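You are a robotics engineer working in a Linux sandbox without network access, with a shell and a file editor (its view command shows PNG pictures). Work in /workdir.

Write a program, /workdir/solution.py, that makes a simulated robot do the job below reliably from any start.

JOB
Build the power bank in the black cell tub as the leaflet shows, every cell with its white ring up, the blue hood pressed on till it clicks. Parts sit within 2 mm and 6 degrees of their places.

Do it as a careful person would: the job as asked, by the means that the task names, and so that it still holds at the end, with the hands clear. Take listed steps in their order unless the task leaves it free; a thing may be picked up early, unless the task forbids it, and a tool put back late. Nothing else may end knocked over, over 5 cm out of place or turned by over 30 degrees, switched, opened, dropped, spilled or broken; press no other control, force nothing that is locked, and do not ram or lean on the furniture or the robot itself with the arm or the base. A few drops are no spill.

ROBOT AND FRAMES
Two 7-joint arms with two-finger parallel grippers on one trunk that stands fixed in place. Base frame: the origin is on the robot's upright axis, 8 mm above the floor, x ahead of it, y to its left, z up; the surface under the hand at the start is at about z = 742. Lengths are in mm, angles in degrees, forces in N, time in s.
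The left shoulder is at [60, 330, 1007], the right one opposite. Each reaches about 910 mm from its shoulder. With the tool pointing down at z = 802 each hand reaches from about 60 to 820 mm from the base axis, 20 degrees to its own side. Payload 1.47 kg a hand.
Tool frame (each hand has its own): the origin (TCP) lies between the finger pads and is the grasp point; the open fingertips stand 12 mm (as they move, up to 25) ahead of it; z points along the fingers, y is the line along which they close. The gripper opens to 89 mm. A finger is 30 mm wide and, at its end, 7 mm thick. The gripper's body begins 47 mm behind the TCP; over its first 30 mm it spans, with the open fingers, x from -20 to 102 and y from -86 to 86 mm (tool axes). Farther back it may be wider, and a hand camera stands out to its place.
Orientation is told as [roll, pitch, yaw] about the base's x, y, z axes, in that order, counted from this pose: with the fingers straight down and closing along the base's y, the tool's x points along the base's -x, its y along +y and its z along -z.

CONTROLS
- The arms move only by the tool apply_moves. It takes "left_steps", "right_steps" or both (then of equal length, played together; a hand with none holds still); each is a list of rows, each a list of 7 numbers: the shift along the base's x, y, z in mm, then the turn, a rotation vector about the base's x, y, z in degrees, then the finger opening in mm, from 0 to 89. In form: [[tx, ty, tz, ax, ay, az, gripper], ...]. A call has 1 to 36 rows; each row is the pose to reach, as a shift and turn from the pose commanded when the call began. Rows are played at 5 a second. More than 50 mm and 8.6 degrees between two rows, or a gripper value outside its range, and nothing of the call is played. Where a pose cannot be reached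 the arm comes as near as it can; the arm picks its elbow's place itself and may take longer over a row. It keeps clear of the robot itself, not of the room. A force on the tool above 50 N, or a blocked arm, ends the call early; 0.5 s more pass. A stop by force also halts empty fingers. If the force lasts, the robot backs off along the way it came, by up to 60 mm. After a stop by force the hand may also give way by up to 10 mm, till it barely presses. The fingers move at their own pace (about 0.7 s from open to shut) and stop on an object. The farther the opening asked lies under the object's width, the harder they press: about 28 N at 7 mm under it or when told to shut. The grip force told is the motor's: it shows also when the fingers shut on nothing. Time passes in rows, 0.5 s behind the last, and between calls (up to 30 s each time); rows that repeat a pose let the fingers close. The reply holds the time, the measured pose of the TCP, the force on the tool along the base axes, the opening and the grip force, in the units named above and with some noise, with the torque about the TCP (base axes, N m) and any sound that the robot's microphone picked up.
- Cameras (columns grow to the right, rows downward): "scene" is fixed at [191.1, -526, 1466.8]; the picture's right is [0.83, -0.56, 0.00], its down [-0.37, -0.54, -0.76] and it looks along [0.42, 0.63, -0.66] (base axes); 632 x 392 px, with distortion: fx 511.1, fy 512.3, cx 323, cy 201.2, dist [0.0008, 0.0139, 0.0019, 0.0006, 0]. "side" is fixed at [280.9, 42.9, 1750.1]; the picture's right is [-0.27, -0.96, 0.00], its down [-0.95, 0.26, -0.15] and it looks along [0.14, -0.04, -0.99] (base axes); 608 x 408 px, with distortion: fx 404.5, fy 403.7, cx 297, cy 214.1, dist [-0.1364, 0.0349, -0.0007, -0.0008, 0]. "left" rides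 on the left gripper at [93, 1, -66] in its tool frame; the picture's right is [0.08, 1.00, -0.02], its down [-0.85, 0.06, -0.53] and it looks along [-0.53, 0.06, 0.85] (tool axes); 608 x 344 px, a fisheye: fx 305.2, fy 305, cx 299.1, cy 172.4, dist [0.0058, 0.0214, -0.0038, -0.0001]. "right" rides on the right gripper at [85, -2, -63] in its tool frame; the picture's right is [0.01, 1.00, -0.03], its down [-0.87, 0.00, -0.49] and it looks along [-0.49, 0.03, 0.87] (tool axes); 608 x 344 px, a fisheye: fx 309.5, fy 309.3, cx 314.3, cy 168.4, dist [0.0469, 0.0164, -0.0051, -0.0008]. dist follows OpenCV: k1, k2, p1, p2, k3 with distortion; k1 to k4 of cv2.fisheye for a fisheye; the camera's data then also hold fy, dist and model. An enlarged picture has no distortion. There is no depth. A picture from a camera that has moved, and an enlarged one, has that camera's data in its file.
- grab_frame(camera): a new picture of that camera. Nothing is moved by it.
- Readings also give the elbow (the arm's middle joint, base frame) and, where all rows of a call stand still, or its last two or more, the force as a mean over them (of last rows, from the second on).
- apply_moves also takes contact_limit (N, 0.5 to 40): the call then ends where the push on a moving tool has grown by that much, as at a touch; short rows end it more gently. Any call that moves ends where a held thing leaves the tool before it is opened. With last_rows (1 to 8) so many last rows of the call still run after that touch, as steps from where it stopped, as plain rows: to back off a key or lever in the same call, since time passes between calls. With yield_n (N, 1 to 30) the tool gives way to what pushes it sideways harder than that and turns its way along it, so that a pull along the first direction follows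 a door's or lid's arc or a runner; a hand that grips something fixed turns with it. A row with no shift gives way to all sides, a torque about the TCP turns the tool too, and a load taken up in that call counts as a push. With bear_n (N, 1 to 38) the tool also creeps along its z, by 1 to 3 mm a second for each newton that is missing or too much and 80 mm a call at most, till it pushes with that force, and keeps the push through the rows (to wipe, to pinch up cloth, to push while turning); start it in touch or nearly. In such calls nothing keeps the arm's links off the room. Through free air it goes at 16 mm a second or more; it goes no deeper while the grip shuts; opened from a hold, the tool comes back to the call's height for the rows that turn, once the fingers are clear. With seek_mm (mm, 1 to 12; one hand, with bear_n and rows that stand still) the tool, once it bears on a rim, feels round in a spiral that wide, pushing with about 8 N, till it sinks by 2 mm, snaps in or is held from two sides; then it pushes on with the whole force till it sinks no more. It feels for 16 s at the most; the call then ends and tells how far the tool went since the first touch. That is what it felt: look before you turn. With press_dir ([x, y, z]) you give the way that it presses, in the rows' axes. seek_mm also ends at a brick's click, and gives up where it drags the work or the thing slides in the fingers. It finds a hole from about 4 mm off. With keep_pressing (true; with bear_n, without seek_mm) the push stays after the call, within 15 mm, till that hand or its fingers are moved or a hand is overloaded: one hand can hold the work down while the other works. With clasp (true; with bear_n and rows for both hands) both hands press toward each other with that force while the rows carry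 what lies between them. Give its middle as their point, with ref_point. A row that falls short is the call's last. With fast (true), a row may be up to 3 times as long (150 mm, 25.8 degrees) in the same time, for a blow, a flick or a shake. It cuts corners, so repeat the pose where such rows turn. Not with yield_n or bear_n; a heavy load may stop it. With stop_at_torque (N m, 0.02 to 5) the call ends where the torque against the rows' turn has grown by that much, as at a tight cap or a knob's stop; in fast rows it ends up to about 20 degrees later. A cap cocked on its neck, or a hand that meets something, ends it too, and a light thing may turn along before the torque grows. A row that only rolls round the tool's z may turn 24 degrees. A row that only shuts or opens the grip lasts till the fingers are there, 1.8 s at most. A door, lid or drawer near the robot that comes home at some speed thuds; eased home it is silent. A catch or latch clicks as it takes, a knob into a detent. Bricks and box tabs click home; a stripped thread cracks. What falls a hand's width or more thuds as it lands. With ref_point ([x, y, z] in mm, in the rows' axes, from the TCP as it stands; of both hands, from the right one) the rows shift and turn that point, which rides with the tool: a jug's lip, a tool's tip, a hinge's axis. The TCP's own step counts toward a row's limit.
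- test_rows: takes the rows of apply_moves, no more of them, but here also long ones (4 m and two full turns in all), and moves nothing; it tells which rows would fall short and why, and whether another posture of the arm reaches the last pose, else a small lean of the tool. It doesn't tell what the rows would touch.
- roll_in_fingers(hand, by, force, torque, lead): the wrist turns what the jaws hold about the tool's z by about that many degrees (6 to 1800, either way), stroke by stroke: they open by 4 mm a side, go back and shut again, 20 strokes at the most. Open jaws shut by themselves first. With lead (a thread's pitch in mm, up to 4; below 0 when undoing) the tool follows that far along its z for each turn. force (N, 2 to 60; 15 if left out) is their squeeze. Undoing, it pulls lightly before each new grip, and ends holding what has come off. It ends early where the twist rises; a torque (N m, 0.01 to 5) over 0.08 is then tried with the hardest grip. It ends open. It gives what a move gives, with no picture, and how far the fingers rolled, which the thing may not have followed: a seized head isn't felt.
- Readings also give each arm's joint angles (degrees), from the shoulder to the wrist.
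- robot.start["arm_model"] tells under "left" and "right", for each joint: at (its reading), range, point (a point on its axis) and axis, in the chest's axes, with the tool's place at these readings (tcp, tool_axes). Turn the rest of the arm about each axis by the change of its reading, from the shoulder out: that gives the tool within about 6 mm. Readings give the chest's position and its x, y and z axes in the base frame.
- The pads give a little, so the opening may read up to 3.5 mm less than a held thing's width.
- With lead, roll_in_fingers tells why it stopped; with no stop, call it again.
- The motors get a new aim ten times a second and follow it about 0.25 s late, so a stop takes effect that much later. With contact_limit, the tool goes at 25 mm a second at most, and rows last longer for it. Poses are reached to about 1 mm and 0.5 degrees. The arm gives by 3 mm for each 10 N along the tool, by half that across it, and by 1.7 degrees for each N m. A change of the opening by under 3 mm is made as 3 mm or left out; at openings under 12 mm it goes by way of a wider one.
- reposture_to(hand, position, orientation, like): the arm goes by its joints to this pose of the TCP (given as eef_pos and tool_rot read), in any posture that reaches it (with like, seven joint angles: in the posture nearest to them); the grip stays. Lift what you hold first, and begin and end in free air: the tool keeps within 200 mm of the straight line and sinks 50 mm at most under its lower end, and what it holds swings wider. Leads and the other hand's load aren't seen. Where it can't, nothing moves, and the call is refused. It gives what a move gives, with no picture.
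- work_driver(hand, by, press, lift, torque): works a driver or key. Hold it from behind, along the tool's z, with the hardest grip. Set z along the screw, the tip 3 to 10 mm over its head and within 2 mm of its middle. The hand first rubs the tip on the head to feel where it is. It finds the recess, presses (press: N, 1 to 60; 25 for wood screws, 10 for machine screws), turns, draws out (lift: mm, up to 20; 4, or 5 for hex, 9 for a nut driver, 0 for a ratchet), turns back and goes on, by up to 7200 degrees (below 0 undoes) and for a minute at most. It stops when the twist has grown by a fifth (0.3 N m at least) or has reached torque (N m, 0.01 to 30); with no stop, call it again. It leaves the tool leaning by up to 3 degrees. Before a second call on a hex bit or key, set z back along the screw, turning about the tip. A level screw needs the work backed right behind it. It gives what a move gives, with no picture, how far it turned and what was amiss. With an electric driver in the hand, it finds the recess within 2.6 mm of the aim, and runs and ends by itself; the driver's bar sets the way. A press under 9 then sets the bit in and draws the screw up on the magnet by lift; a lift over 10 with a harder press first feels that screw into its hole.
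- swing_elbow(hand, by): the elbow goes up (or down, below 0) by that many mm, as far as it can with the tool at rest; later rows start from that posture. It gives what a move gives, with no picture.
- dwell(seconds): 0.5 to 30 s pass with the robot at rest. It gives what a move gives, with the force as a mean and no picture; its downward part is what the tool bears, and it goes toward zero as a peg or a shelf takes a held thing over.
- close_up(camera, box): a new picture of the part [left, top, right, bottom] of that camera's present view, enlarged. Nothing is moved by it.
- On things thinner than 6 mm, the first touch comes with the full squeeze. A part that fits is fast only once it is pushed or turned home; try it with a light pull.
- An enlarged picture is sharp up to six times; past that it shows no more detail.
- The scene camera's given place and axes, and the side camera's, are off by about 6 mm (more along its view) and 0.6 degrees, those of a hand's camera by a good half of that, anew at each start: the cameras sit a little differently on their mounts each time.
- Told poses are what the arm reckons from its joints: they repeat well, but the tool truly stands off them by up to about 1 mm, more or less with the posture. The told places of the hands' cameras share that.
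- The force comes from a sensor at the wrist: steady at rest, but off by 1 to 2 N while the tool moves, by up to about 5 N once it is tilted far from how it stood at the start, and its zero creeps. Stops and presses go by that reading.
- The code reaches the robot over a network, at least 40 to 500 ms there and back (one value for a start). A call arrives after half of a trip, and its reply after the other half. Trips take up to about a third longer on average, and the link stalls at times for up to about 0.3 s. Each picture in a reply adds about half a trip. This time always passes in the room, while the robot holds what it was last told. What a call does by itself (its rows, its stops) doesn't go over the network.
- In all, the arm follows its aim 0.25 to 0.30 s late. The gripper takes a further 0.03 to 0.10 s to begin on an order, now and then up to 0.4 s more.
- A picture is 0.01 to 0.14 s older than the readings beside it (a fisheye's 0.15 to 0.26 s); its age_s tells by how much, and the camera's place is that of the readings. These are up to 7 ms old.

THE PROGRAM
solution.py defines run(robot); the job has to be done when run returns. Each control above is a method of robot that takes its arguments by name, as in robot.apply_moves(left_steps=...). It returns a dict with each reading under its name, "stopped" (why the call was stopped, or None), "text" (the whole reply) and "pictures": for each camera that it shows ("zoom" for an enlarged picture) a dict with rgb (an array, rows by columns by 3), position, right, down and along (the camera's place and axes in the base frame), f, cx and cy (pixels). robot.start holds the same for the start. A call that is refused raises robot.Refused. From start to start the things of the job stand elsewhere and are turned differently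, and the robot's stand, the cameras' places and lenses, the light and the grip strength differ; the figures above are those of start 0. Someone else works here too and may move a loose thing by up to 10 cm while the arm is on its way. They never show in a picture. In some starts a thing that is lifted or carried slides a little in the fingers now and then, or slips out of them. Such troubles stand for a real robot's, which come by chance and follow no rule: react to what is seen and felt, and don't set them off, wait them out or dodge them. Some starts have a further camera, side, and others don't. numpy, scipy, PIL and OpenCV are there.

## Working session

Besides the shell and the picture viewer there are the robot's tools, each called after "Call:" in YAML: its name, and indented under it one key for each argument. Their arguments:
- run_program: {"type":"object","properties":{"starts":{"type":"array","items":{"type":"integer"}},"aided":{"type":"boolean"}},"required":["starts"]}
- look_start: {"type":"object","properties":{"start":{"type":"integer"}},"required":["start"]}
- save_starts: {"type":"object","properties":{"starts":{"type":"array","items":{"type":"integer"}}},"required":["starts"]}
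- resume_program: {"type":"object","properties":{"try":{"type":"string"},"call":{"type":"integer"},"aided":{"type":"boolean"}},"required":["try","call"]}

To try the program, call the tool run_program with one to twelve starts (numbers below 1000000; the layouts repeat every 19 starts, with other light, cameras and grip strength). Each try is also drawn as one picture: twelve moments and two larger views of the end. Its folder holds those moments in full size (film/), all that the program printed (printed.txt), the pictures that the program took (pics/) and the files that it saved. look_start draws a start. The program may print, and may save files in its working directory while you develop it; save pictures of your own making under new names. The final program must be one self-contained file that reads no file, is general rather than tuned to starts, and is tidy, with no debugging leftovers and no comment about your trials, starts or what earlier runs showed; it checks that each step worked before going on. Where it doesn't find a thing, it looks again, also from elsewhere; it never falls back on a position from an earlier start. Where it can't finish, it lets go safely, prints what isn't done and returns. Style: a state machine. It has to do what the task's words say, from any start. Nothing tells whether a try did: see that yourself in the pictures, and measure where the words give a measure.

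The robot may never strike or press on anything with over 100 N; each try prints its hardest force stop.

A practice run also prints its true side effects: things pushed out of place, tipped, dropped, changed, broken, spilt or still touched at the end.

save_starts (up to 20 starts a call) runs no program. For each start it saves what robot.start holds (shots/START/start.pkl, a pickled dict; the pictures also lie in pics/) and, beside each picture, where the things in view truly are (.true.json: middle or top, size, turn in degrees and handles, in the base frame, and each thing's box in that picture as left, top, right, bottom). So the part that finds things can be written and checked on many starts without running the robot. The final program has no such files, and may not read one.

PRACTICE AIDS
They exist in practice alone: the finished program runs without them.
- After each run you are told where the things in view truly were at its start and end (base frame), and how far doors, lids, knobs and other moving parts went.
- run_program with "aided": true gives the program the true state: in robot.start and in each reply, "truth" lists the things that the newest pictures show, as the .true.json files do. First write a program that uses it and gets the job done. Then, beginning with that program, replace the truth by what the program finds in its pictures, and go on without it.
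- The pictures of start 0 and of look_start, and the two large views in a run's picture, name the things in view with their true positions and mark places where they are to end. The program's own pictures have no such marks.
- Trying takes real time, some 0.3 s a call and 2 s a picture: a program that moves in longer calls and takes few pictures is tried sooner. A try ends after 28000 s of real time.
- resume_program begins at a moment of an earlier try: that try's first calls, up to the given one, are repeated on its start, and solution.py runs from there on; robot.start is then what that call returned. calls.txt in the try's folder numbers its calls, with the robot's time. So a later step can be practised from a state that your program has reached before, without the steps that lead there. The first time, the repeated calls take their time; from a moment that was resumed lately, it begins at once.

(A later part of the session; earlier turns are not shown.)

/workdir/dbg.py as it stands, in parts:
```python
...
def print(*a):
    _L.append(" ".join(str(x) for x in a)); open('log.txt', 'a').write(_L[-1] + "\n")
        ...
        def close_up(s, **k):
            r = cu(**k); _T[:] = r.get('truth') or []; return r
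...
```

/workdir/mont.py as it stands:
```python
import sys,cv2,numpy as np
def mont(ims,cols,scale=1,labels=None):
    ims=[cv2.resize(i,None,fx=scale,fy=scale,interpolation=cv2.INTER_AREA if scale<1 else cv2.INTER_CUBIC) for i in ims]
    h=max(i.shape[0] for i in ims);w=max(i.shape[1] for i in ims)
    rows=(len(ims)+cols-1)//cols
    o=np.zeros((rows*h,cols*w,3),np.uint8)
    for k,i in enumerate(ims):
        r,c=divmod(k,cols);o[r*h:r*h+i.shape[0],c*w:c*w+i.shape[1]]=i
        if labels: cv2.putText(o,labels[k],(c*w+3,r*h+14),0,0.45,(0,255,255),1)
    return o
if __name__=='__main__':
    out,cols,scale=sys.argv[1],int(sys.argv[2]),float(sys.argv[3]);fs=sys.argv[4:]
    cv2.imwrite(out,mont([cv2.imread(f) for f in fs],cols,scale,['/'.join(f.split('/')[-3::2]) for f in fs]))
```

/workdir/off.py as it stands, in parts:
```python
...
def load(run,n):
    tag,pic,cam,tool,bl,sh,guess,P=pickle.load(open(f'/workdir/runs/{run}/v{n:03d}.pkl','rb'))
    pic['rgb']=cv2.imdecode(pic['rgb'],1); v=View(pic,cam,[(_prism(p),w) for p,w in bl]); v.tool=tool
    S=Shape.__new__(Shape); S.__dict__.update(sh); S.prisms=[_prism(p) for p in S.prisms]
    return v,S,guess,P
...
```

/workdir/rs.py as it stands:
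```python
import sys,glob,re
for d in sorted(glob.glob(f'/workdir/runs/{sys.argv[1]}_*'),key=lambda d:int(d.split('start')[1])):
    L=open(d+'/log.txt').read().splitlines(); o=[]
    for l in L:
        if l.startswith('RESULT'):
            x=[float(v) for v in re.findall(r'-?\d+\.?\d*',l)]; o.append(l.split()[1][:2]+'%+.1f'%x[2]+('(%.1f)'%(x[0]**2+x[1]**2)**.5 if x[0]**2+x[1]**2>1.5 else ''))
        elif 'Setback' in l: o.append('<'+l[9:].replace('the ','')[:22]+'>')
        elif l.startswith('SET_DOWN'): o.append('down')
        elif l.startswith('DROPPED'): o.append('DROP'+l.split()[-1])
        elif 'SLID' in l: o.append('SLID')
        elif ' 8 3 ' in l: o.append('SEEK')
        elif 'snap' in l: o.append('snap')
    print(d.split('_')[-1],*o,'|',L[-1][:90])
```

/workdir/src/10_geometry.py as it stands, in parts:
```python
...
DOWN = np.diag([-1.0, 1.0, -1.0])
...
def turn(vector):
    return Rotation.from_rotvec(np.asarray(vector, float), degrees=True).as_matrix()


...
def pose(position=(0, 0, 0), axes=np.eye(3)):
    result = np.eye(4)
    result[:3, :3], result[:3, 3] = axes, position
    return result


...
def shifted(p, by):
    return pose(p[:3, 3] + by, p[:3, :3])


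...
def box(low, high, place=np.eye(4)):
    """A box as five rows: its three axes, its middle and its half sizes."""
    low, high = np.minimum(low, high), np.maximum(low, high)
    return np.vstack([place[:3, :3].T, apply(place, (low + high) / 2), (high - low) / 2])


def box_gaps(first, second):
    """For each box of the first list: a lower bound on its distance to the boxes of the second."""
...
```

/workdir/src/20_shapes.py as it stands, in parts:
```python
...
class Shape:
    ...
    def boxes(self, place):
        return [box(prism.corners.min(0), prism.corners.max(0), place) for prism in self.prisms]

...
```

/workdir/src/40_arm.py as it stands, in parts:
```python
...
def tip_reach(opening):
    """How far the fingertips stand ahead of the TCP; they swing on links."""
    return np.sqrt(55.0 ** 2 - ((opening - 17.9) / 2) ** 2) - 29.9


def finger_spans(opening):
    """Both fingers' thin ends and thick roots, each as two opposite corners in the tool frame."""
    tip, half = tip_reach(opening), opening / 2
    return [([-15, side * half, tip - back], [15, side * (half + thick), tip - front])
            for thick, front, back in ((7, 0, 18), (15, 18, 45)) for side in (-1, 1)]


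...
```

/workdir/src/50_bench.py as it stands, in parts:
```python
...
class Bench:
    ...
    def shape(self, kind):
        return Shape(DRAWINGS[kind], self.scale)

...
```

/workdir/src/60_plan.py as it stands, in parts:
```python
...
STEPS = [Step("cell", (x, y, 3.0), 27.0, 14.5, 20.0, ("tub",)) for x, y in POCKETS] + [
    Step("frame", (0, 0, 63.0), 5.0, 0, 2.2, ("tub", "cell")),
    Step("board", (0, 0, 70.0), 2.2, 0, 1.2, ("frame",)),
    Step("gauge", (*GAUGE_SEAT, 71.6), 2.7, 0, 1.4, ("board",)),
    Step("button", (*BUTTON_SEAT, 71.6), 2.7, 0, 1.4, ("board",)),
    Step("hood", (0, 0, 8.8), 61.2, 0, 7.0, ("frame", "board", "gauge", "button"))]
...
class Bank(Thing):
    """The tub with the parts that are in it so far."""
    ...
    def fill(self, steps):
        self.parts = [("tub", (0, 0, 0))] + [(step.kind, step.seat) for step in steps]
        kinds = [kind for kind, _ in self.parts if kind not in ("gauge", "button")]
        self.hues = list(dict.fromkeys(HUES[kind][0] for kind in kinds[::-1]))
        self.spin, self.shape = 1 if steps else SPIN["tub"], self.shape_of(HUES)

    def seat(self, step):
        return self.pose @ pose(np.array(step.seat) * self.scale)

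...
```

Call:
run_program:
  starts: [2,4,5,7]
  aided: true

```text
start 2: the program ran to its end; ended at 787 s after 491 calls; force stops 1, the hardest at 50 N; side effects: none; picture: runs/019_start2/film.png
truly, at the start (base frame, mm): black cell tub middle [254.0, 133.0, 771.0], turned 54.0 degrees; green round cell middle [393.0, 144.0, 794.0], turned 27.0 degrees; green round cell middle [414.0, 103.0, 794.0], turned -86.0 degrees; green round cell middle [434.0, 165.0, 794.0], turned -124.0 degrees; green round cell middle [455.0, 124.0, 794.0], turned 16.0 degrees; green round cell middle [476.0, 186.0, 794.0], turned 144.0 degrees; green round cell middle [497.0, 145.0, 794.0], turned 19.0 degrees; white contact frame middle [302.0, -85.0, 768.0], turned 98.0 degrees; power board middle [368.0, -108.0, 776.0], turned -91.0 degrees; charge gauge middle [423.0, -85.0, 774.0], turned -91.0 degrees; orange push button middle [422.0, -136.0, 777.0], turned -70.0 degrees; blue hood middle [524.0, -54.0, 780.0], turned 103.0 degrees; grey board rest middle [362.0, -108.0, 764.0], turned -91.0 degrees; grey cell rack middle [445.0, 145.0, 767.0], turned -63.0 degrees; leaflet middle [770.0, -15.0, 884.0], turned -94.0 degrees
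truly, at the end (base frame, mm): black cell tub middle [255.0, 135.0, 771.0], turned 54.0 degrees; green round cell middle [236.0, 125.0, 791.0], turned -70.0 degrees; green round cell middle [247.0, 141.0, 791.0], turned -158.0 degrees; green round cell middle [259.0, 157.0, 791.0], turned 136.0 degrees; green round cell middle [251.0, 114.0, 791.0], turned -47.0 degrees; green round cell middle [263.0, 129.0, 791.0], turned 23.0 degrees; green round cell middle [274.0, 145.0, 791.0], turned -73.0 degrees; white contact frame middle [255.0, 135.0, 822.0], turned -126.0 degrees; power board middle [255.0, 135.0, 830.0], turned 54.0 degrees; charge gauge middle [256.0, 123.0, 830.0], turned 54.0 degrees; orange push button middle [270.0, 143.0, 832.0], turned -167.0 degrees; blue hood middle [255.0, 135.0, 800.0], turned 54.0 degrees
Setback: stopped in row 2 (right hand): the force on the tool passed its limit at 50 N (the readings are from after the stop); the commanded pose is now the measured one
Setback: the button isn't where it was
The power bank is built.

start 4: the program ran to its end; ended at 1130 s after 747 calls; force stops 0; side effects: none; picture: runs/019_start4/film.png
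truly, at the start (base frame, mm): black cell tub middle [467.0, 130.0, 774.0], turned 158.0 degrees; green round cell middle [625.0, 99.0, 798.0], turned 140.0 degrees; green round cell middle [613.0, 51.0, 798.0], turned -107.0 degrees; green round cell middle [672.0, 87.0, 798.0], turned -163.0 degrees; green round cell middle [660.0, 39.0, 798.0], turned 33.0 degrees; green round cell middle [720.0, 75.0, 798.0], turned -162.0 degrees; green round cell middle [708.0, 27.0, 798.0], turned -32.0 degrees; white contact frame middle [403.0, -127.0, 769.0], turned 92.0 degrees; power board middle [459.0, -148.0, 777.0], turned 85.0 degrees; charge gauge middle [507.0, -118.0, 775.0], turned -91.0 degrees; orange push button middle [506.0, -166.0, 777.0], turned 65.0 degrees; blue hood middle [654.0, -63.0, 784.0], turned 110.0 degrees; grey board rest middle [452.0, -140.0, 765.0], turned -91.0 degrees; grey cell rack middle [666.0, 63.0, 769.0], turned -104.0 degrees; leaflet middle [867.0, -115.0, 898.0], turned -101.0 degrees
truly, at the end (base frame, mm): black cell tub middle [469.0, 123.0, 774.0], turned 162.0 degrees; green round cell middle [486.0, 106.0, 795.0], turned -142.0 degrees; green round cell middle [466.0, 113.0, 795.0], turned -30.0 degrees; green round cell middle [446.0, 119.0, 795.0], turned 63.0 degrees; green round cell middle [493.0, 126.0, 795.0], turned -13.0 degrees; green round cell middle [473.0, 132.0, 795.0], turned 63.0 degrees; green round cell middle [453.0, 139.0, 795.0], turned 59.0 degrees; white contact frame middle [470.0, 123.0, 828.0], turned -18.0 degrees; power board middle [470.0, 123.0, 837.0], turned 162.0 degrees; charge gauge middle [483.0, 128.0, 837.0], turned 161.0 degrees; orange push button middle [457.0, 135.0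, 839.0], turned 173.0 degrees; blue hood middle [469.0, 123.0, 805.0], turned 162.0 degrees
Setback: the cell slipped out of the fingers
Setback: the arm fell short
Setback: the button slipped out of the fingers
The power bank is built.

start 5: the program ran to its end; ended at 655 s after 434 calls; force stops 0; side effects: none; picture: runs/019_start5/film.png
truly, at the start (base frame, mm): black cell tub middle [564.0, -116.0, 759.0], turned 177.0 degrees; green round cell middle [341.0, 152.0, 783.0], turned 160.0 degrees; green round cell middle [316.0, 110.0, 783.0], turned 158.0 degrees; green round cell middle [383.0, 128.0, 783.0], turned 67.0 degrees; green round cell middle [359.0, 85.0, 783.0], turned -126.0 degrees; green round cell middle [426.0, 104.0, 783.0], turned -162.0 degrees; green round cell middle [401.0, 61.0, 783.0], turned 138.0 degrees; white contact frame middle [315.0, -35.0, 754.0], turned 96.0 degrees; power board middle [382.0, -58.0, 762.0], turned -96.0 degrees; charge gauge middle [439.0, -38.0, 761.0], turned -96.0 degrees; orange push button middle [433.0, -91.0, 763.0], turned 62.0 degrees; blue hood middle [593.0, 59.0, 768.0], turned -8.0 degrees; grey cell rack middle [371.0, 107.0, 754.0], turned -120.0 degrees; grey board rest middle [376.0, -57.0, 750.0], turned -96.0 degrees; leaflet middle [780.0, 76.0, 882.0], turned -82.0 degrees
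truly, at the end (base frame, mm): black cell tub middle [566.0, -116.0, 759.0], turned 177.0 degrees; green round cell middle [546.0, -104.0, 780.0], turned -172.0 degrees; green round cell middle [566.0, -106.0, 780.0], turned -170.0 degrees; green round cell middle [587.0, -106.0, 780.0], turned -170.0 degrees; green round cell middle [544.0, -125.0, 780.0], turned -105.0 degrees; green round cell middle [565.0, -126.0, 780.0], turned -41.0 degrees; green round cell middle [586.0, -127.0, 780.0], turned 167.0 degrees; white contact frame middle [566.0, -116.0, 812.0], turned 177.0 degrees; power board middle [566.0, -115.0, 821.0], turned 177.0 degrees; charge gauge middle [577.0, -108.0, 821.0], turned 177.0 degrees; orange push button middle [550.0, -107.0, 823.0], turned 31.0 degrees; blue hood middle [566.0, -116.0, 790.0], turned 177.0 degrees
The power bank is built.

start 7: the program ran to its end; ended at 734 s after 473 calls; force stops 0; side effects: none; picture: runs/019_start7/film.png
truly, at the start (base frame, mm): black cell tub middle [369.0, 118.0, 769.0], turned 128.0 degrees; green round cell middle [495.0, 140.0, 791.0], turned 87.0 degrees; green round cell middle [472.0, 101.0, 791.0], turned -77.0 degrees; green round cell middle [534.0, 117.0, 791.0], turned 45.0 degrees; green round cell middle [511.0, 78.0, 791.0], turned -150.0 degrees; green round cell middle [572.0, 94.0, 791.0], turned 173.0 degrees; green round cell middle [549.0, 55.0, 791.0], turned 168.0 degrees; white contact frame middle [407.0, -93.0, 764.0], turned -76.0 degrees; power board middle [471.0, -101.0, 772.0], turned -97.0 degrees; charge gauge middle [528.0, -84.0, 770.0], turned -97.0 degrees; orange push button middle [523.0, -132.0, 773.0], turned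 -130.0 degrees; blue hood middle [485.0, -226.0, 777.0], turned -64.0 degrees; grey board rest middle [464.0, -100.0, 761.0], turned -97.0 degrees; grey cell rack middle [522.0, 98.0, 764.0], turned -121.0 degrees; leaflet middle [784.0, 1.0, 889.0], turned -94.0 degrees
truly, at the end (base frame, mm): black cell tub middle [369.0, 118.0, 769.0], turned 129.0 degrees; green round cell middle [361.0, 112.0, 788.0], turned 163.0 degrees; green round cell middle [374.0, 97.0, 788.0], turned -107.0 degrees; green round cell middle [389.0, 109.0, 788.0], turned 119.0 degrees; green round cell middle [349.0, 127.0, 788.0], turned -141.0 degrees; green round cell middle [365.0, 139.0, 788.0], turned -169.0 degrees; green round cell middle [377.0, 124.0, 788.0], turned 135.0 degrees; white contact frame middle [369.0, 119.0, 818.0], turned -51.0 degrees; power board middle [369.0, 119.0, 826.0], turned 129.0 degrees; charge gauge middle [381.0, 116.0, 826.0], turned -51.0 degrees; orange push button middle [555.0, -150.0, 760.0], turned 99.0 degrees; blue hood middle [485.0, -226.0, 777.0], turned -64.0 degrees
Setback: the board slipped out of the fingers
Setback: the arm fell short
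Setback: the fingers didn't get the button
Setback: the button isn't where it was
Setback: the fingers met something on their way to the button
Setback: no hand can bring the button to its seat
Setback: no hand can bring the button to its seat
Setback: no hand can bring the button to its seat
Not done: button, hood - no hand can bring the button to its seat
```

```bash
cd /workdir; python rs.py 019
```

```text
start2 ce-0.3 ce+0.7 ce+0.3 ce-0.2 ce-1.1 ce-0.0 fr-0.3 bo+0.2 ga+0.1 <stopped in row 2 (righ> <button isn't where it > down SLID bu+0.1 down ho-0.0 snap | The power bank is built.
start4 ce-0.4 ce-0.3 <cell slipped out of fi> ce-0.3 SEEK <arm fell short> down ce+2.0 down ce+1.3 down SEEK ce+0.4(2.0) fr-0.2 bo+0.6 ga+0.2 <button slipped out of > down bu+0.7 down down ho-0.2 snap | The power bank is built.
start5 ce+0.2 ce+1.0 ce+0.0 ce-1.1 ce-1.0 ce-0.0 fr+0.3 bo-0.7 ga+0.8 bu+1.7 down SEEK ho-1.8 snap | The power bank is built.
start7 ce-0.0 ce+0.2 ce+0.1 ce+0.0 ce-0.5 ce+1.0 fr+1.1 <board slipped out of f> bo-0.8 SEEK <arm fell short> ga+0.8 <fingers didn't get but> <button isn't where it > <fingers met something > <no hand can bring butt> <no hand can bring butt> <no hand can bring butt> | Not done: button, hood - no hand can bring the button to its seat
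```

```bash
cd /workdir && cat > lg2.sh <<'E'
#!/bin/sh
# lg2.sh run pattern before after [nth]
n=$(grep -n "$2" runs/$1/log.txt | sed -n "${5:-1}p" | cut -d: -f1)
sed -n "$((n>$3 ? n-$3 : 1)),$((n+$4))p" runs/$1/log.txt | grep -v "^CHOOSE\|^PLAN" | sed 's/  */ /g; s/; the commanded pose now lies.*//; s/ cpu=.*//; s/\[ /[/g; s/ \]/]/g; s/stopped in row/STOP/; s/(the readings.*//' | cut -c1-${W:-150}
E
chmod +x lg2.sh; ./lg2.sh 019_start2 'Setback: stopped' 16 1; echo; ./lg2.sh 019_start7 "get the button" 16 1; echo;  ./lg2.sh 019_start7 "fell short" 9 1; echo; ./lg2.sh 019_start4 "fell short" 12 1
```

```text
 v80 exa 1.00 238
 hyp 1.00 238 [422. -135. 777.] [-0. 0. 1.]
 hyp 1.00 238 [422. -135. 777.] [-0. 0. 1.]
 hyp 0.87 228 [423. -135. 775.] [-0. -0. -1.]
 hyp 0.64 259 [420. -136. 774.] [-0.85 -0.52 -0.]
 EXAMINED [422.16 -135.02 777.44] axis [-0. 0. 1.] true-est [-0.2 -1. -0.4] tilt 0
 right w7 final True [422. -135. 805.] lean [-0. -0.] yaw 180 strain 0.0 [269. 143. 860.] lean [-0. -0.] yaw -96 strain 0.0
APPROACH button right t=528
 v81 loc 1.00 118 [0.11 -0.03 -0.13] [0. 0.01 -0.74]
 v82 loc 0.99 125 [-0.64 -0.22 -0.34] [0.02 0.02 -0.21]
 joint 1.00 [422.41 -135.17 771.9] axis [-0. -0. 1.] yaw -5.04
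GRASP button right t=537
 mv [0.29 0.17 0.01] [-0. -0.1 -0.04] F [0. 0.2 -0.2] w 17.8 
 mv [0.49 0.37 -0.09] [-0. -0.1 -0.04] F [0. 0.2 -0.4] w 17.8 4 
 mv [-0.46 0.83 1.02] [-0. -0.09 -0.03] F [0. 0.2 -0.6] w 0.0 stops so far: 1, the hardest at 50 N STOP 2 (right hand): the force on the tool passed i
Setback: STOP 2 (right hand): the force on the tool passed its limit at 50 N 
RECOVER button right t=542

 v90 exa 1.00 236
 hyp 1.00 236 [523. -132. 772.] [0. 0. 1.]
 hyp 1.00 236 [523. -132. 772.] [-0. 0. 1.]
 hyp 0.85 226 [523. -132. 770.] [-0. 0. -1.]
 hyp 0.70 250 [525. -132. 773.] [0.93 0.03 0.36]
 EXAMINED [522.62 -132.35 772.43] axis [0. 0. 1.] true-est [0.4 0.3 0.6] tilt 0
 right w7 final True [523. -132. 800.] lean [-0. 0.] yaw -121 strain 0.0 [365. 134. 855.] lean [-0. 0.] yaw -111 strain 0.0
APPROACH button right t=612
 v91 loc 1.00 115 [0.28 0.21 0.65] [-0.02 0. 0.9]
 v92 loc 1.00 126 [-0.32 -0.41 -0.45] [-0.03 -0.02 0.71]
 joint 1.00 [522.88 -132.08 767.41] axis [-0. 0. 1.] yaw -120.31
GRASP button right t=621
 mv [0.02 -0.23 0.] [0. 0. 0.07] F [-0.1 0.1 -0.2] w 17.6 
 mv [0.22 -0.23 -0.3] [0. 0. 0.07] F [0.1 0. -0.2] w 17.6 4 
 mv [0.2 -0.21 -0.27] [0. 0. 0.06] F [0. 0. -0.3] w 0.0 
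Setback: the fingers didn't get the button
RECOVER button right t=626

 hold [-0.2 0.2 -0.2] [-0. -0.2 0.1] tilt 0 true-est [-0.1 0.5 -0.6] tilt 0
INSERT gauge right t=538
 mv [-0.68 -0.08 17.88] [0.17 0.01 -0.14] F [-0.2 0.1 -0.2] w 20.3 
 mv [0.22 0.23 4.98] [0.17 0.01 -0.14] F [0. 0. -0.1] w 20.3 4 
 mv [0.09 -0.67 1.56] [-0.03 0.01 -0.14] F [0.1 -0.2 2.9] w 20.3 4 
 mv [1.75 -1.12 0.05] [-0.34 0.41 1.26] F [1.2 -2.9 7.8] w 20.3 8 3 the right tool went since the first touch: [-1.1, 1.6, 0.1]
 mv [1.8 -0.63 0.15] [-0.33 0.21 0.16] F [2. -2.1 4.7] w 20.3 
 mv [1.36 -0.53 0.25] [-0.33 0.21 0.16] F [0. 0.1 -0.4] w 25.7 
 mv [3.95 0.59 12.85] [-0.33 0.21 0.16] F [-0.1 0.1 -0.4] w 25.7 
Setback: the arm fell short
RECOVER gauge right t=566

 joint 0.72 [469.35 128.22 759.7] axis [0. 0. 1.] yaw 159.20
 v48 hold 0.77 154 [0.19 0.79 -0.13] [0.66 -0.74 0.13]
 hold [0.3 -0.4 0.1] [-0.5 0.9 -0.1] tilt 1 true-est [-0.8 -0.3 -0.] tilt 0
INSERT cell left t=316
 mv [-0.64 0.83 77.43] [0.05 0.08 0.12] F [0.3 -0.5 -0.3] w 18.5 
 mv [-0.17 0.15 29.83] [0.05 0.08 0.12] F [0. -0.1 -0.4] w 18.5 4 
 mv [-0.28 -0.11 26.23] [0.05 0.08 0.12] F [0.3 0.5 0.3] w 18.5 4 STOP 9 (left hand): touch
 mv [-0.33 0.3 26.03] [0.05 0.08 0.12] F [0.1 -0.4 -0.3] w 18.5 6 STOP 4 (left hand): touch
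 mv [0.71 0.11 -2.27] [0.75 0.18 1.53] F [2.9 0. 5.1] w 18.5 8 3 the left tool went since the first touch: [-1.4, -0.3, -2.4]
 mv [0.99 -0.33 -2.27] [0.75 0.18 0.53] F [3.7 -0.3 3.3] w 18.5 
 mv [0.9 -0.36 -2.37] [0.75 0.18 0.53] F [0.2 0.3 -0.2] w 23.7 
 mv [2.02 -3.14 18.63] [0.05 0.18 0.52] F [0. 0. 0.] w 23.7 
Setback: the arm fell short
RECOVER cell left t=348
```

```bash
cd /workdir && grep -n " 53[6-9]\.\| 54[0-2]\." runs/019_start2/calls.txt | cut -c1-120; grep " 62[0-6]\." runs/019_start7/calls.txt | cut -c1-100; cat > solution.py <<'E'
import cv2, numpy as np
def run(robot):
    def mv(tag, dz, w, n=3, **o):
        r = robot.apply_moves(right_steps=[[0,0,dz*min(1,(i+1)/max(1,n-1)),0,0,0,w] for i in range(n)], **o)
        print(tag, r['right_eef_pos'], r['right_contact_force'], r['right_grip_width'], r['right_grasp_force'], r['stopped'])
    def pic(n):
        r = robot.close_up(camera='right', box=[270,170,360,260]); cv2.imwrite('z%d.png'%n, r['pictures']['zoom']['rgb'][...,::-1])
    pic(0)
    mv('a',0,12.5); mv('b',0,5.0); pic(1); mv('hold',0,5,8); mv('c',0,1.5); pic(2); mv('hold',0,1.5,8); mv('d',0,14); mv('e',0,0); pic(3)
E
```

```text
350:350 537.0 s apply_moves
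351:351 537.2 s close_up
352:352 539.4 s apply_moves
353:353 540.9 s apply_moves
354:354 542.1 s apply_moves
408 620.9 s apply_moves
409 621.1 s close_up
410 623.2 s apply_moves
411 624.8 s apply_moves
412 626.4 s apply_moves
```

Call:
resume_program:
  try: "019_start7"
  call: 411

```text
start 7: the program ran to its end; ended at 638 s after 11 calls; force stops 0; side effects: none; picture: runs/020_start7/film.png
truly, at the start (base frame, mm): black cell tub middle [369.0, 118.0, 769.0], turned 128.0 degrees; green round cell middle [495.0, 140.0, 791.0], turned 87.0 degrees; green round cell middle [472.0, 101.0, 791.0], turned -77.0 degrees; green round cell middle [534.0, 117.0, 791.0], turned 45.0 degrees; green round cell middle [511.0, 78.0, 791.0], turned -150.0 degrees; green round cell middle [572.0, 94.0, 791.0], turned 173.0 degrees; green round cell middle [549.0, 55.0, 791.0], turned 168.0 degrees; white contact frame middle [407.0, -93.0, 764.0], turned -76.0 degrees; power board middle [471.0, -101.0, 772.0], turned -97.0 degrees; charge gauge middle [528.0, -84.0, 770.0], turned -97.0 degrees; orange push button middle [523.0, -132.0, 773.0], turned -130.0 degrees; blue hood middle [485.0, -226.0, 777.0], turned -64.0 degrees; grey board rest middle [464.0, -100.0, 761.0], turned -97.0 degrees; grey cell rack middle [522.0, 98.0, 764.0], turned -121.0 degrees; leaflet middle [784.0, 1.0, 889.0], turned -94.0 degrees
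truly, at the end (base frame, mm): black cell tub middle [369.0, 118.0, 769.0], turned 129.0 degrees; green round cell middle [361.0, 112.0, 788.0], turned 163.0 degrees; green round cell middle [374.0, 97.0, 788.0], turned -107.0 degrees; green round cell middle [389.0, 109.0, 788.0], turned 119.0 degrees; green round cell middle [349.0, 127.0, 788.0], turned -141.0 degrees; green round cell middle [365.0, 139.0, 788.0], turned -169.0 degrees; green round cell middle [377.0, 124.0, 788.0], turned 135.0 degrees; white contact frame middle [369.0, 119.0, 818.0], turned -51.0 degrees; power board middle [369.0, 119.0, 826.0], turned 129.0 degrees; charge gauge middle [381.0, 116.0, 826.0], turned -51.0 degrees; orange push button middle [561.0, -125.0, 760.0], turned -120.0 degrees; blue hood middle [485.0, -226.0, 777.0], turned -64.0 degrees; grey board rest middle [464.0, -100.0, 761.0], turned -97.0 degrees; grey cell rack middle [522.0, 98.0, 764.0], turned -121.0 degrees; leaflet middle [784.0, 1.0, 889.0], turned -94.0 degrees
a [523.2, -132.3, 800.4] [0.1, 0.1, -0.2] 12.9 0.0 None
b [523.3, -132.3, 800.1] [0.0, 0.1, -0.2] 3.9 0.1 stopped in row 1 (right hand): the held thing left the tool; the commanded pose is now the measured one
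hold [523.3, -132.3, 800.0] [-0.1, 0.2, -0.2] 3.9 0.1 None
c [523.3, -132.3, 800.0] [0.0, 0.2, -0.2] 0.0 22.8 None
hold [523.3, -132.2, 800.0] [0.0, 0.2, -0.3] 0.0 22.6 None
d [523.3, -132.2, 800.0] [0.1, 0.2, -0.1] 14.0 0.0 None
e [523.3, -132.2, 800.0] [-0.1, 0.1, -0.2] 0.0 22.5 None
```

```bash
cd /workdir && cat > solution.py <<'E'
import cv2, numpy as np
def run(robot):
    def mv(tag, dz, w, n=3, **o):
        r = robot.apply_moves(right_steps=[[0,0,dz*min(1,(i+1)/max(1,n-1)),0,0,0,w] for i in range(n)], **o)
        print(tag, r['right_eef_pos'], r['right_contact_force'], r['right_grip_width'], r['right_grasp_force'], r['stopped'])
    def pic(n):
        r = robot.close_up(camera='right', box=[270,170,360,260]); cv2.imwrite('z%d.png'%n, r['pictures']['zoom']['rgb'][...,::-1])
    mv('a',-5.5,17); pic(0); mv('b',0,2.5); pic(1); mv('hold',0,2.5,8)
    for k in range(5):
        mv('open',0,17); mv('up',1,17); mv('shut',0,2.5 if k<4 else 0)
        if k in(1,3): pic(2+k//2)
E
```

```text
(no output)
```

Call:
resume_program:
  try: "019_start7"
  call: 411

```text
start 7: the program ran to its end; ended at 654 s after 22 calls; force stops 1, the hardest at 50 N; side effects: none; picture: runs/021_start7/film.png
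truly, at the start (base frame, mm): black cell tub middle [369.0, 118.0, 769.0], turned 128.0 degrees; green round cell middle [495.0, 140.0, 791.0], turned 87.0 degrees; green round cell middle [472.0, 101.0, 791.0], turned -77.0 degrees; green round cell middle [534.0, 117.0, 791.0], turned 45.0 degrees; green round cell middle [511.0, 78.0, 791.0], turned -150.0 degrees; green round cell middle [572.0, 94.0, 791.0], turned 173.0 degrees; green round cell middle [549.0, 55.0, 791.0], turned 168.0 degrees; white contact frame middle [407.0, -93.0, 764.0], turned -76.0 degrees; power board middle [471.0, -101.0, 772.0], turned -97.0 degrees; charge gauge middle [528.0, -84.0, 770.0], turned -97.0 degrees; orange push button middle [523.0, -132.0, 773.0], turned -130.0 degrees; blue hood middle [485.0, -226.0, 777.0], turned -64.0 degrees; grey board rest middle [464.0, -100.0, 761.0], turned -97.0 degrees; grey cell rack middle [522.0, 98.0, 764.0], turned -121.0 degrees; leaflet middle [784.0, 1.0, 889.0], turned -94.0 degrees
truly, at the end (base frame, mm): black cell tub middle [369.0, 118.0, 769.0], turned 129.0 degrees; green round cell middle [361.0, 112.0, 788.0], turned 163.0 degrees; green round cell middle [374.0, 97.0, 788.0], turned -107.0 degrees; green round cell middle [389.0, 109.0, 788.0], turned 119.0 degrees; green round cell middle [349.0, 127.0, 788.0], turned -141.0 degrees; white contact frame middle [369.0, 119.0, 818.0], turned -51.0 degrees; power board middle [369.0, 119.0, 826.0], turned 129.0 degrees; charge gauge middle [381.0, 116.0, 826.0], turned -51.0 degrees; orange push button middle [550.0, -129.0, 765.0], turned -20.0 degrees; blue hood middle [485.0, -226.0, 777.0], turned -64.0 degrees; grey board rest middle [464.0, -100.0,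 761.0], turned -97.0 degrees; grey cell rack middle [522.0, 98.0, 764.0], turned -121.0 degrees; leaflet middle [784.0, 1.0, 889.0], turned -94.0 degrees
a [523.3, -132.4, 795.0] [0.0, 0.2, -0.3] 17.6 0.1 None
b [523.3, -132.4, 795.2] [-0.1, 0.1, -0.2] 10.1 16.6 None
hold [523.3, -132.5, 795.2] [0.0, 0.1, -0.4] 10.1 16.6 None
open [523.3, -132.4, 795.2] [-0.1, 0.0, -0.3] 17.2 0.0 None
up [523.3, -132.5, 795.2] [-0.1, 0.2, -0.2] 17.2 0.0 None
shut [523.2, -132.1, 796.0] [0.0, 0.2, -0.2] 10.1 18.3 None
open [523.2, -132.1, 796.0] [0.0, 0.2, -0.4] 17.2 0.1 None
up [523.2, -132.1, 796.0] [0.0, 0.0, -0.4] 17.2 0.0 None
shut [523.3, -132.5, 797.0] [0.1, 0.2, -0.3] 10.1 16.7 None
open [523.3, -132.5, 797.0] [-0.1, 0.0, -0.2] 16.8 0.1 None
up [523.3, -132.5, 797.0] [0.1, 0.1, -0.3] 16.8 0.1 None
shut [523.1, -132.0, 798.4] [-0.5, -0.3, 2.6] 6.6 27.5 None
open [522.8, -132.2, 798.0] [0.1, 0.2, -0.5] 16.8 0.2 None
up [522.9, -132.3, 798.8] [0.1, 0.0, -0.5] 16.8 0.1 None
shut [522.9, -132.3, 798.8] [0.1, 0.1, -0.4] 6.6 26.7 None
open [522.9, -132.3, 798.8] [0.1, 0.0, -0.4] 16.8 0.0 None
up [522.9, -132.1, 800.0] [0.1, 0.1, -0.3] 16.8 0.1 None
shut [523.8, -132.5, 801.4] [0.0, 0.4, -0.9] 0.0 22.4 stopped in row 2 (right hand): the force on the tool passed its limit at 50 N (the readings are from after the stop); the commanded pose is now the measured one
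```

```bash
cd /workdir && python mont.py /tmp/m.png 3 0.7 runs/020_start7/z0.png runs/020_start7/z1.png runs/021_start7/z[0-3].png
```

```text
(no output)
```

View /tmp/m.png

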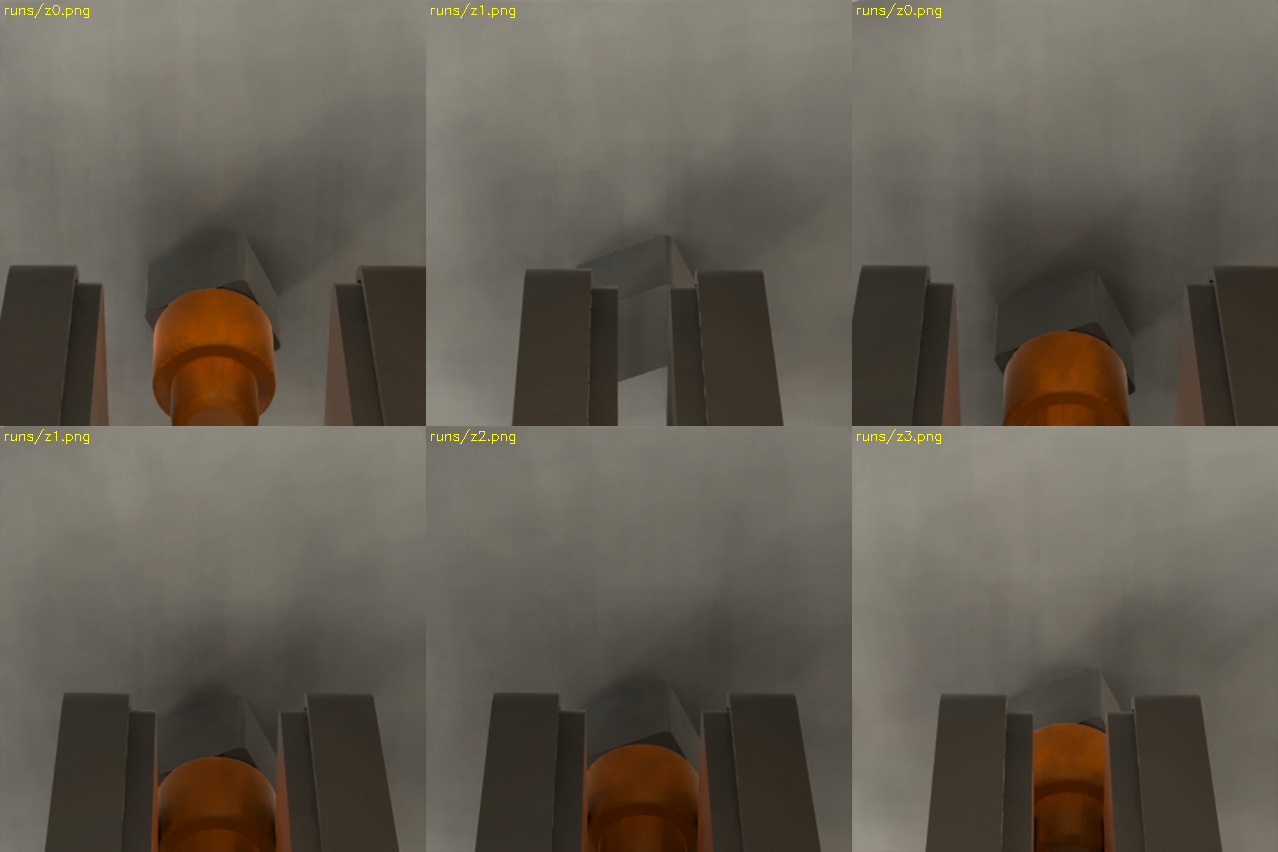

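```bash
cd /workdir && cat > a.py <<'E'
from off import *
for s in (0.92,1.0):
  b=Bank(pose(),s); b.fill(STEPS[:9]); B=np.array(b.shape.boxes(b.pose)); B=B[B[:,3,2]+B[:,4,2]>74.6*s]; seat=b.seat(STEPS[9])
  for aside in (0,6,8,10):
    o=[]
    for yaw in range(0,360,10):
        ax=turn(Z*yaw)@DOWN; t=seat@pose(np.array([0,0,2.9*s])+ax@[-aside,0,-tip_reach(11*s)],ax)
        fb=[box(l,h,shifted(t,-8*Z)) for l,h in finger_spans(11*s+3.2)[:2]]
        g=box_gaps(fb,B).min(); g2=box_gaps(fb,B[B[:,3,2]+B[:,4,2]>76*s]).min()
        if g2>-.3: o.append('%d:%.1f/%.1f'%(yaw,g,g2))
    print(s,aside,*o)
E
python a.py
```

```text
0.92 0 10:-3.0/0.3 190:-3.0/0.3
0.92 6 10:-3.0/0.3 20:-4.9/0.9 30:-7.0/1.0 270:0.1/0.1 330:-3.3/-0.3 340:-2.3/1.8 350:-1.7/-0.0
0.92 8 0:-1.5/-0.2 10:-3.0/0.3 20:-4.9/0.9 30:-7.0/1.0 40:-8.9/0.7 270:0.1/0.1 330:-3.2/1.7 340:-2.3/3.8 350:-1.7/2.0
0.92 10 0:-1.5/1.8 10:-3.0/0.3 20:-4.9/0.9 30:-7.0/1.0 40:-8.9/0.7 50:-6.4/-0.1 270:0.1/0.1 310:-0.5/0.1 320:-1.5/1.4 330:-2.2/3.7 340:-2.3/5.8 350:-1.7/4.0
1.0 0 0:-0.9/0.0 10:-2.5/0.4 100:-3.4/-0.0 180:-0.9/0.0 190:-2.5/0.4 280:-3.4/-0.0
1.0 6 0:-0.9/0.0 10:-2.5/1.1 20:-4.5/1.7 30:-6.8/1.8 40:-9.2/-0.1 180:-0.9/0.0 270:0.9/0.9 280:-0.0/-0.0 330:-2.8/0.5 340:-1.8/2.7 350:-1.2/0.7
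1.0 8 0:-0.9/0.4 10:-2.5/1.1 20:-4.5/1.7 30:-6.8/1.8 40:-9.2/1.5 180:-0.9/0.0 270:0.9/0.9 280:-0.0/-0.0 320:-2.1/0.6 330:-2.5/2.5 340:-1.8/4.7 350:-1.2/2.7
1.0 10 0:-0.9/2.4 10:-2.5/1.1 20:-4.5/1.7 30:-6.8/1.8 40:-9.2/1.5 50:-7.1/0.6 180:-0.9/0.0 270:0.9/0.9 280:0.2/0.2 290:0.0/0.0 300:0.3/0.3 310:0.3/1.0 320:-0.8/2.1 330:-1.5/4.5 340:-1.8/6.7 350:-1.2/4.7
```

```bash
cd /workdir && cat > zs.py <<'E'
import sys,glob,re
F=lambda l:[float(v) for v in re.findall(r'-?\d+\.?\d*',l)]
for d in sorted(sum((glob.glob(f'/workdir/runs/{a}_*') for a in sys.argv[1:]),[])):
    L=open(d+'/log.txt').read().splitlines(); o=[]; st=''
    for i,l in enumerate(L):
        w=l.split()
        if not w: continue
        if w[0]=='scale': s,T=F(l)[:2]
        if w[0].isupper() and 't=' in l:
            if st=='INSERT' and kind!='cell': o[-1]+='(%+.1f %.0fN)'%min(h)
            st,kind,arm=w[:3]; h=[]
        if st=='ALIGN' and w[0]=='joint' and len(w)>3: o.append('%s%s%+.1f'%(kind[:2] if kind!='cell' else '',arm[0].upper(),F(l)[3]-T))
        if st=='INSERT' and w[0]=='mv': h.append((F(l)[2],F(l)[8]))
    print(d[-7:],*o)
E
python zs.py 014 019; ./lg2.sh 019_start5 "INSERT hood" 3 26
```

```text
_start0 R-0.4 L-0.2 L-0.0 L-0.9 L-0.2 L-1.1 frL-0.9(-0.5 0N) boL-0.5(-0.3 0N) gaL-0.1(-0.6 0N) buL+0.1(-0.5 0N) hoL-1.1(+24.5 -0N)
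_start2 L-0.1 L+0.4 L-0.2 L-0.5 L+0.0 L-0.9
_start3 R+0.9 R+0.6 R+1.7 R+0.3 R+0.3 R+0.5 frL+1.1(+5.5 0N)
_start4 R-0.3 R+0.0 L+0.2 L+0.6
_start2 R+0.9 R+0.1 R+0.4 R+0.6 R+1.3 R+0.5 frR+0.8(-0.9 -0N) boR+0.5(-0.8 0N) gaR+0.9(-0.8 -0N) buR+0.7(-0.8 0N) hoR+0.7(-0.5 -0N)
_start4 L+0.3 L-0.3 L+0.1 L-0.2 L-1.8 L-1.6 L-1.4 frL-0.1(-0.9 0N) boL+0.2(-0.7 0N) gaL+0.5(-0.3 0N) buR-0.8(+0.0 1N) hoR+0.2(-0.4 -0N)
_start5 R-0.2 R-2.1 R-0.6 R+0.1 R-0.2 R-1.1 frR-0.8(-0.2 -0N) boR+0.3(-1.4 0N) gaR-0.2(-0.8 -0N) buR-0.6(-0.3 1N) hoR+1.9(-3.1 0N)
_start7 R+1.2 R+0.9 R+1.2 R+1.5 R+1.7 R+0.8 frR+0.5(-0.3 -0N) boR+2.0(-0.6 -0N) gaR+1.4(+0.1 8N) gaR+1.2(-0.6 -0N)
 joint 0.85 [566.03 -115.72 745.95] axis [0. -0. 1.] yaw 176.88
 v97 hold 0.77 306 [0.4 0.03 0.07] [0.29 -0.63 -0.11]
 hold [-0. 0.2 -0.1] [0.3 0.6 0.1] tilt 1 true-est [0.3 -0.2 0.3] tilt 1
INSERT hood right t=609
 mv [-0.6 -0.28 83.32] [-0.12 0.01 0.23] F [0.2 -0.5 -0.4] w 49.6 
 mv [0.44 -0.33 64.22] [-0.12 -0.09 0.23] F [0. -0.2 -0.4] w 49.6 4 
 mv [0.11 -0.44 58.72] [-0.12 0.01 0.23] F [-0.2 -0.3 -0.4] w 49.6 4 
 mv [0.37 -0.02 18.02] [-0.02 -0.49 0.23] F [-0.4 -0.9 0.] w 49.6 6 STOP 24 (right hand): touch
 mv [0.83 0.17 -2.18] [-0.22 0.11 -0.07] F [-0.4 -0.5 1.2] w 49.6 8 3 the right tool went since the first touch: [-1.1, -1.2, -20.1] STOP 3 (right han
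 mv [0.84 0.07 -3.08] [-0.22 0.11 -0.07] F [0. -0.7 0.4] w 54.4 
 mv [0.72 0.47 29.52] [-0.22 0.11 -0.07] F [0. -0.4 -0.1] w 54.4 
CHECK hood right t=629
 v98 loc 0.83 276 [-0.84 -0.03 -1.52] [0.01 -0.03 -0.13]
 v99 loc 0.91 275 [0.02 0.07 -0.3] [0.01 -0.02 0.06]
 joint 0.86 [565.31 -115.67 753.12] axis [-0. -0. 1.] yaw 176.81
RESULT hood [-0.82 0.03 -1.76] [-0.1 0.1 -0.1]
PRESS hood right t=634
 mv [1. -0.2 18.2] F [-0.1 -0.8 0.] w 0.0 
 mv [0.71 -0.41 -1.6] F [-0.2 -0.8 0.6] w 0.0 4 STOP 12 (right hand): touch
 mv [0.42 -0.53 -1.8] F [-1.1 -1.1 3.2] w 0.0 
 mv [0.21 -0.34 -1.9] F [-2. -0.5 5.9] w 0.0 
 mv [0.12 -0.54 -1.9] F [-2. -2.1 9.1] w 0.0 
 mv [-0.36 -0.87 -2.1] F [-2.7 -2.1 12.1] w 0.0 
 mv [-1.08 -0.61 -2.2] F [-2.9 -1.5 13.6] w 0.0 
 mv [0.21 -0.34 -3.1] F [-5.2 -2.2 16.7] w 0.0 heard: snap
 mv [1.56 0.64 31.3] F [0. -0.5 -0.5] w 0.0 
FINISH hood right t=650
The power bank is built.
```

```bash
cd /workdir && cat > a.py <<'E'
import sys,glob,re,json
F=lambda l:[float(v) for v in re.findall(r'-?\d+\.?\d*',l)]
for d in sorted(sum((glob.glob(f'/workdir/runs/{a}_*') for a in ('014','019')),[])):
    L=open(d+'/log.txt').read().splitlines(); o={}; st=''
    n=d.split('start')[1]
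    tr={t['name']:t for f in glob.glob(f'shots/{n}/pics/*true.json') for t in json.load(open(f))['things']}
    for i,l in enumerate(L):
        w=l.split()
        if not w: continue
        if w[0]=='scale': s,T=F(l)[:2]
        if w[0].isupper() and 't=' in l: st,kind,arm=w[:3]
        if w[0]=='joint' and len(w)>3:
            z=F(l)[3]-T
            if st=='APPROACH': o.setdefault(st,[]).append('%s%s%.1f'%(kind[:2] if kind!='cell' else '',arm[0].upper(),z))
            if st=='CHECK': o.setdefault(st,[]).append('%s%+.1f'%(kind[:2] if kind!='cell' else '',z-s*dict(cell=3,frame=63,board=70,gauge=71.6,button=71.6,hood=8.8)[kind]))
    print(d[-7:],s,T,tr['black cell tub']['foot_top_z'],tr['green round cell']['foot_top_z'],'\n   ',*o['APPROACH'],'\n   ',*o['CHECK'])
E
python a.py
```

```text
_start0 1.0152 742.6 [742.0, 773.0] [748.0, 814.0] 
    R6.3 L5.5 L5.8 L5.7 L5.6 L5.0 frL6.0 boL12.6 gaL13.0 buL23.6 buL7.8 buL5.0 buL-0.5 hoR24.2 hoR25.1 hoL0.0 
    +0.5 -1.2 -0.6 -1.1 -0.6 -0.7 fr-0.5 bo-0.4 ga+0.4 bu-0.1 ho+0.3
_start2 0.9553 757.1 [757.0, 786.0] [763.0, 825.0] 
    L5.4 L5.3 L6.0 L5.5 L5.6 L6.6 
    +0.2 -0.6 -0.1 +0.4 -0.1 +0.1
_start3 0.9436 742.7 [743.0, 771.0] [749.0, 810.0] 
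    R6.1 R5.6 R7.1 R7.0 R6.3 R6.0 frL6.7 frL3.0 
    +0.4 -0.3 +0.3 +0.4 +0.0 +0.8
_start4 1.0232 759.6 [759.0, 790.0] [765.0, 832.0] 
    L7.4 L12.4 R8.8 R1.0 R6.0 L8.0 L7.8 
    -0.1 -0.0 +0.4 +0.5
_start2 0.961 756.7 [757.0, 786.0] [763.0, 825.0] 
    R6.3 R6.7 R6.0 R6.1 R6.5 R6.2 frR7.3 boR13.8 gaR14.7 buR15.2 buR12.9 buR0.6 hoR23.7 hoR0.8 
    +0.6 +0.7 +0.7 +0.4 +0.2 +0.5 fr+0.5 bo+0.7 ga+1.0 bu+0.8 ho+0.7
_start4 1.0183 759.9 [759.0, 790.0] [765.0, 832.0] 
    L5.7 L5.8 L6.0 L6.2 L6.1 L1.7 L0.4 L5.6 L-0.6 L4.6 L-0.4 frL5.3 boL11.6 gaL12.6 buL11.5 buR4.3 buR-0.9 hoR22.9 hoR24.7 hoR0.3 
    -0.1 -0.6 -0.2 +0.2 -0.3 -1.0 fr-0.3 bo+0.8 ga+0.8 bu-0.1 ho-0.1
_start5 1.0142 744.1 [744.0, 774.0] [750.0, 816.0] 
    R5.0 R5.3 R5.7 R5.7 R5.7 R5.3 frR5.7 boR12.6 gaR12.7 buR12.5 hoR25.0 hoR-0.9 
    -0.0 -1.2 -0.6 -1.0 -1.1 -1.1 fr-0.5 bo-0.3 ga+0.6 bu+1.1 ho+0.1
_start7 0.9383 753.7 [754.0, 783.0] [760.0, 821.0] 
    R7.0 R7.0 R6.8 R7.1 R6.7 R7.0 frR7.0 boR13.9 boR14.4 gaR13.5 gaR68.9 buR13.7 buR8.6 
    +1.1 +1.1 +1.3 +1.5 +1.2 +1.8 fr+1.7 bo+1.2 ga+2.0
```

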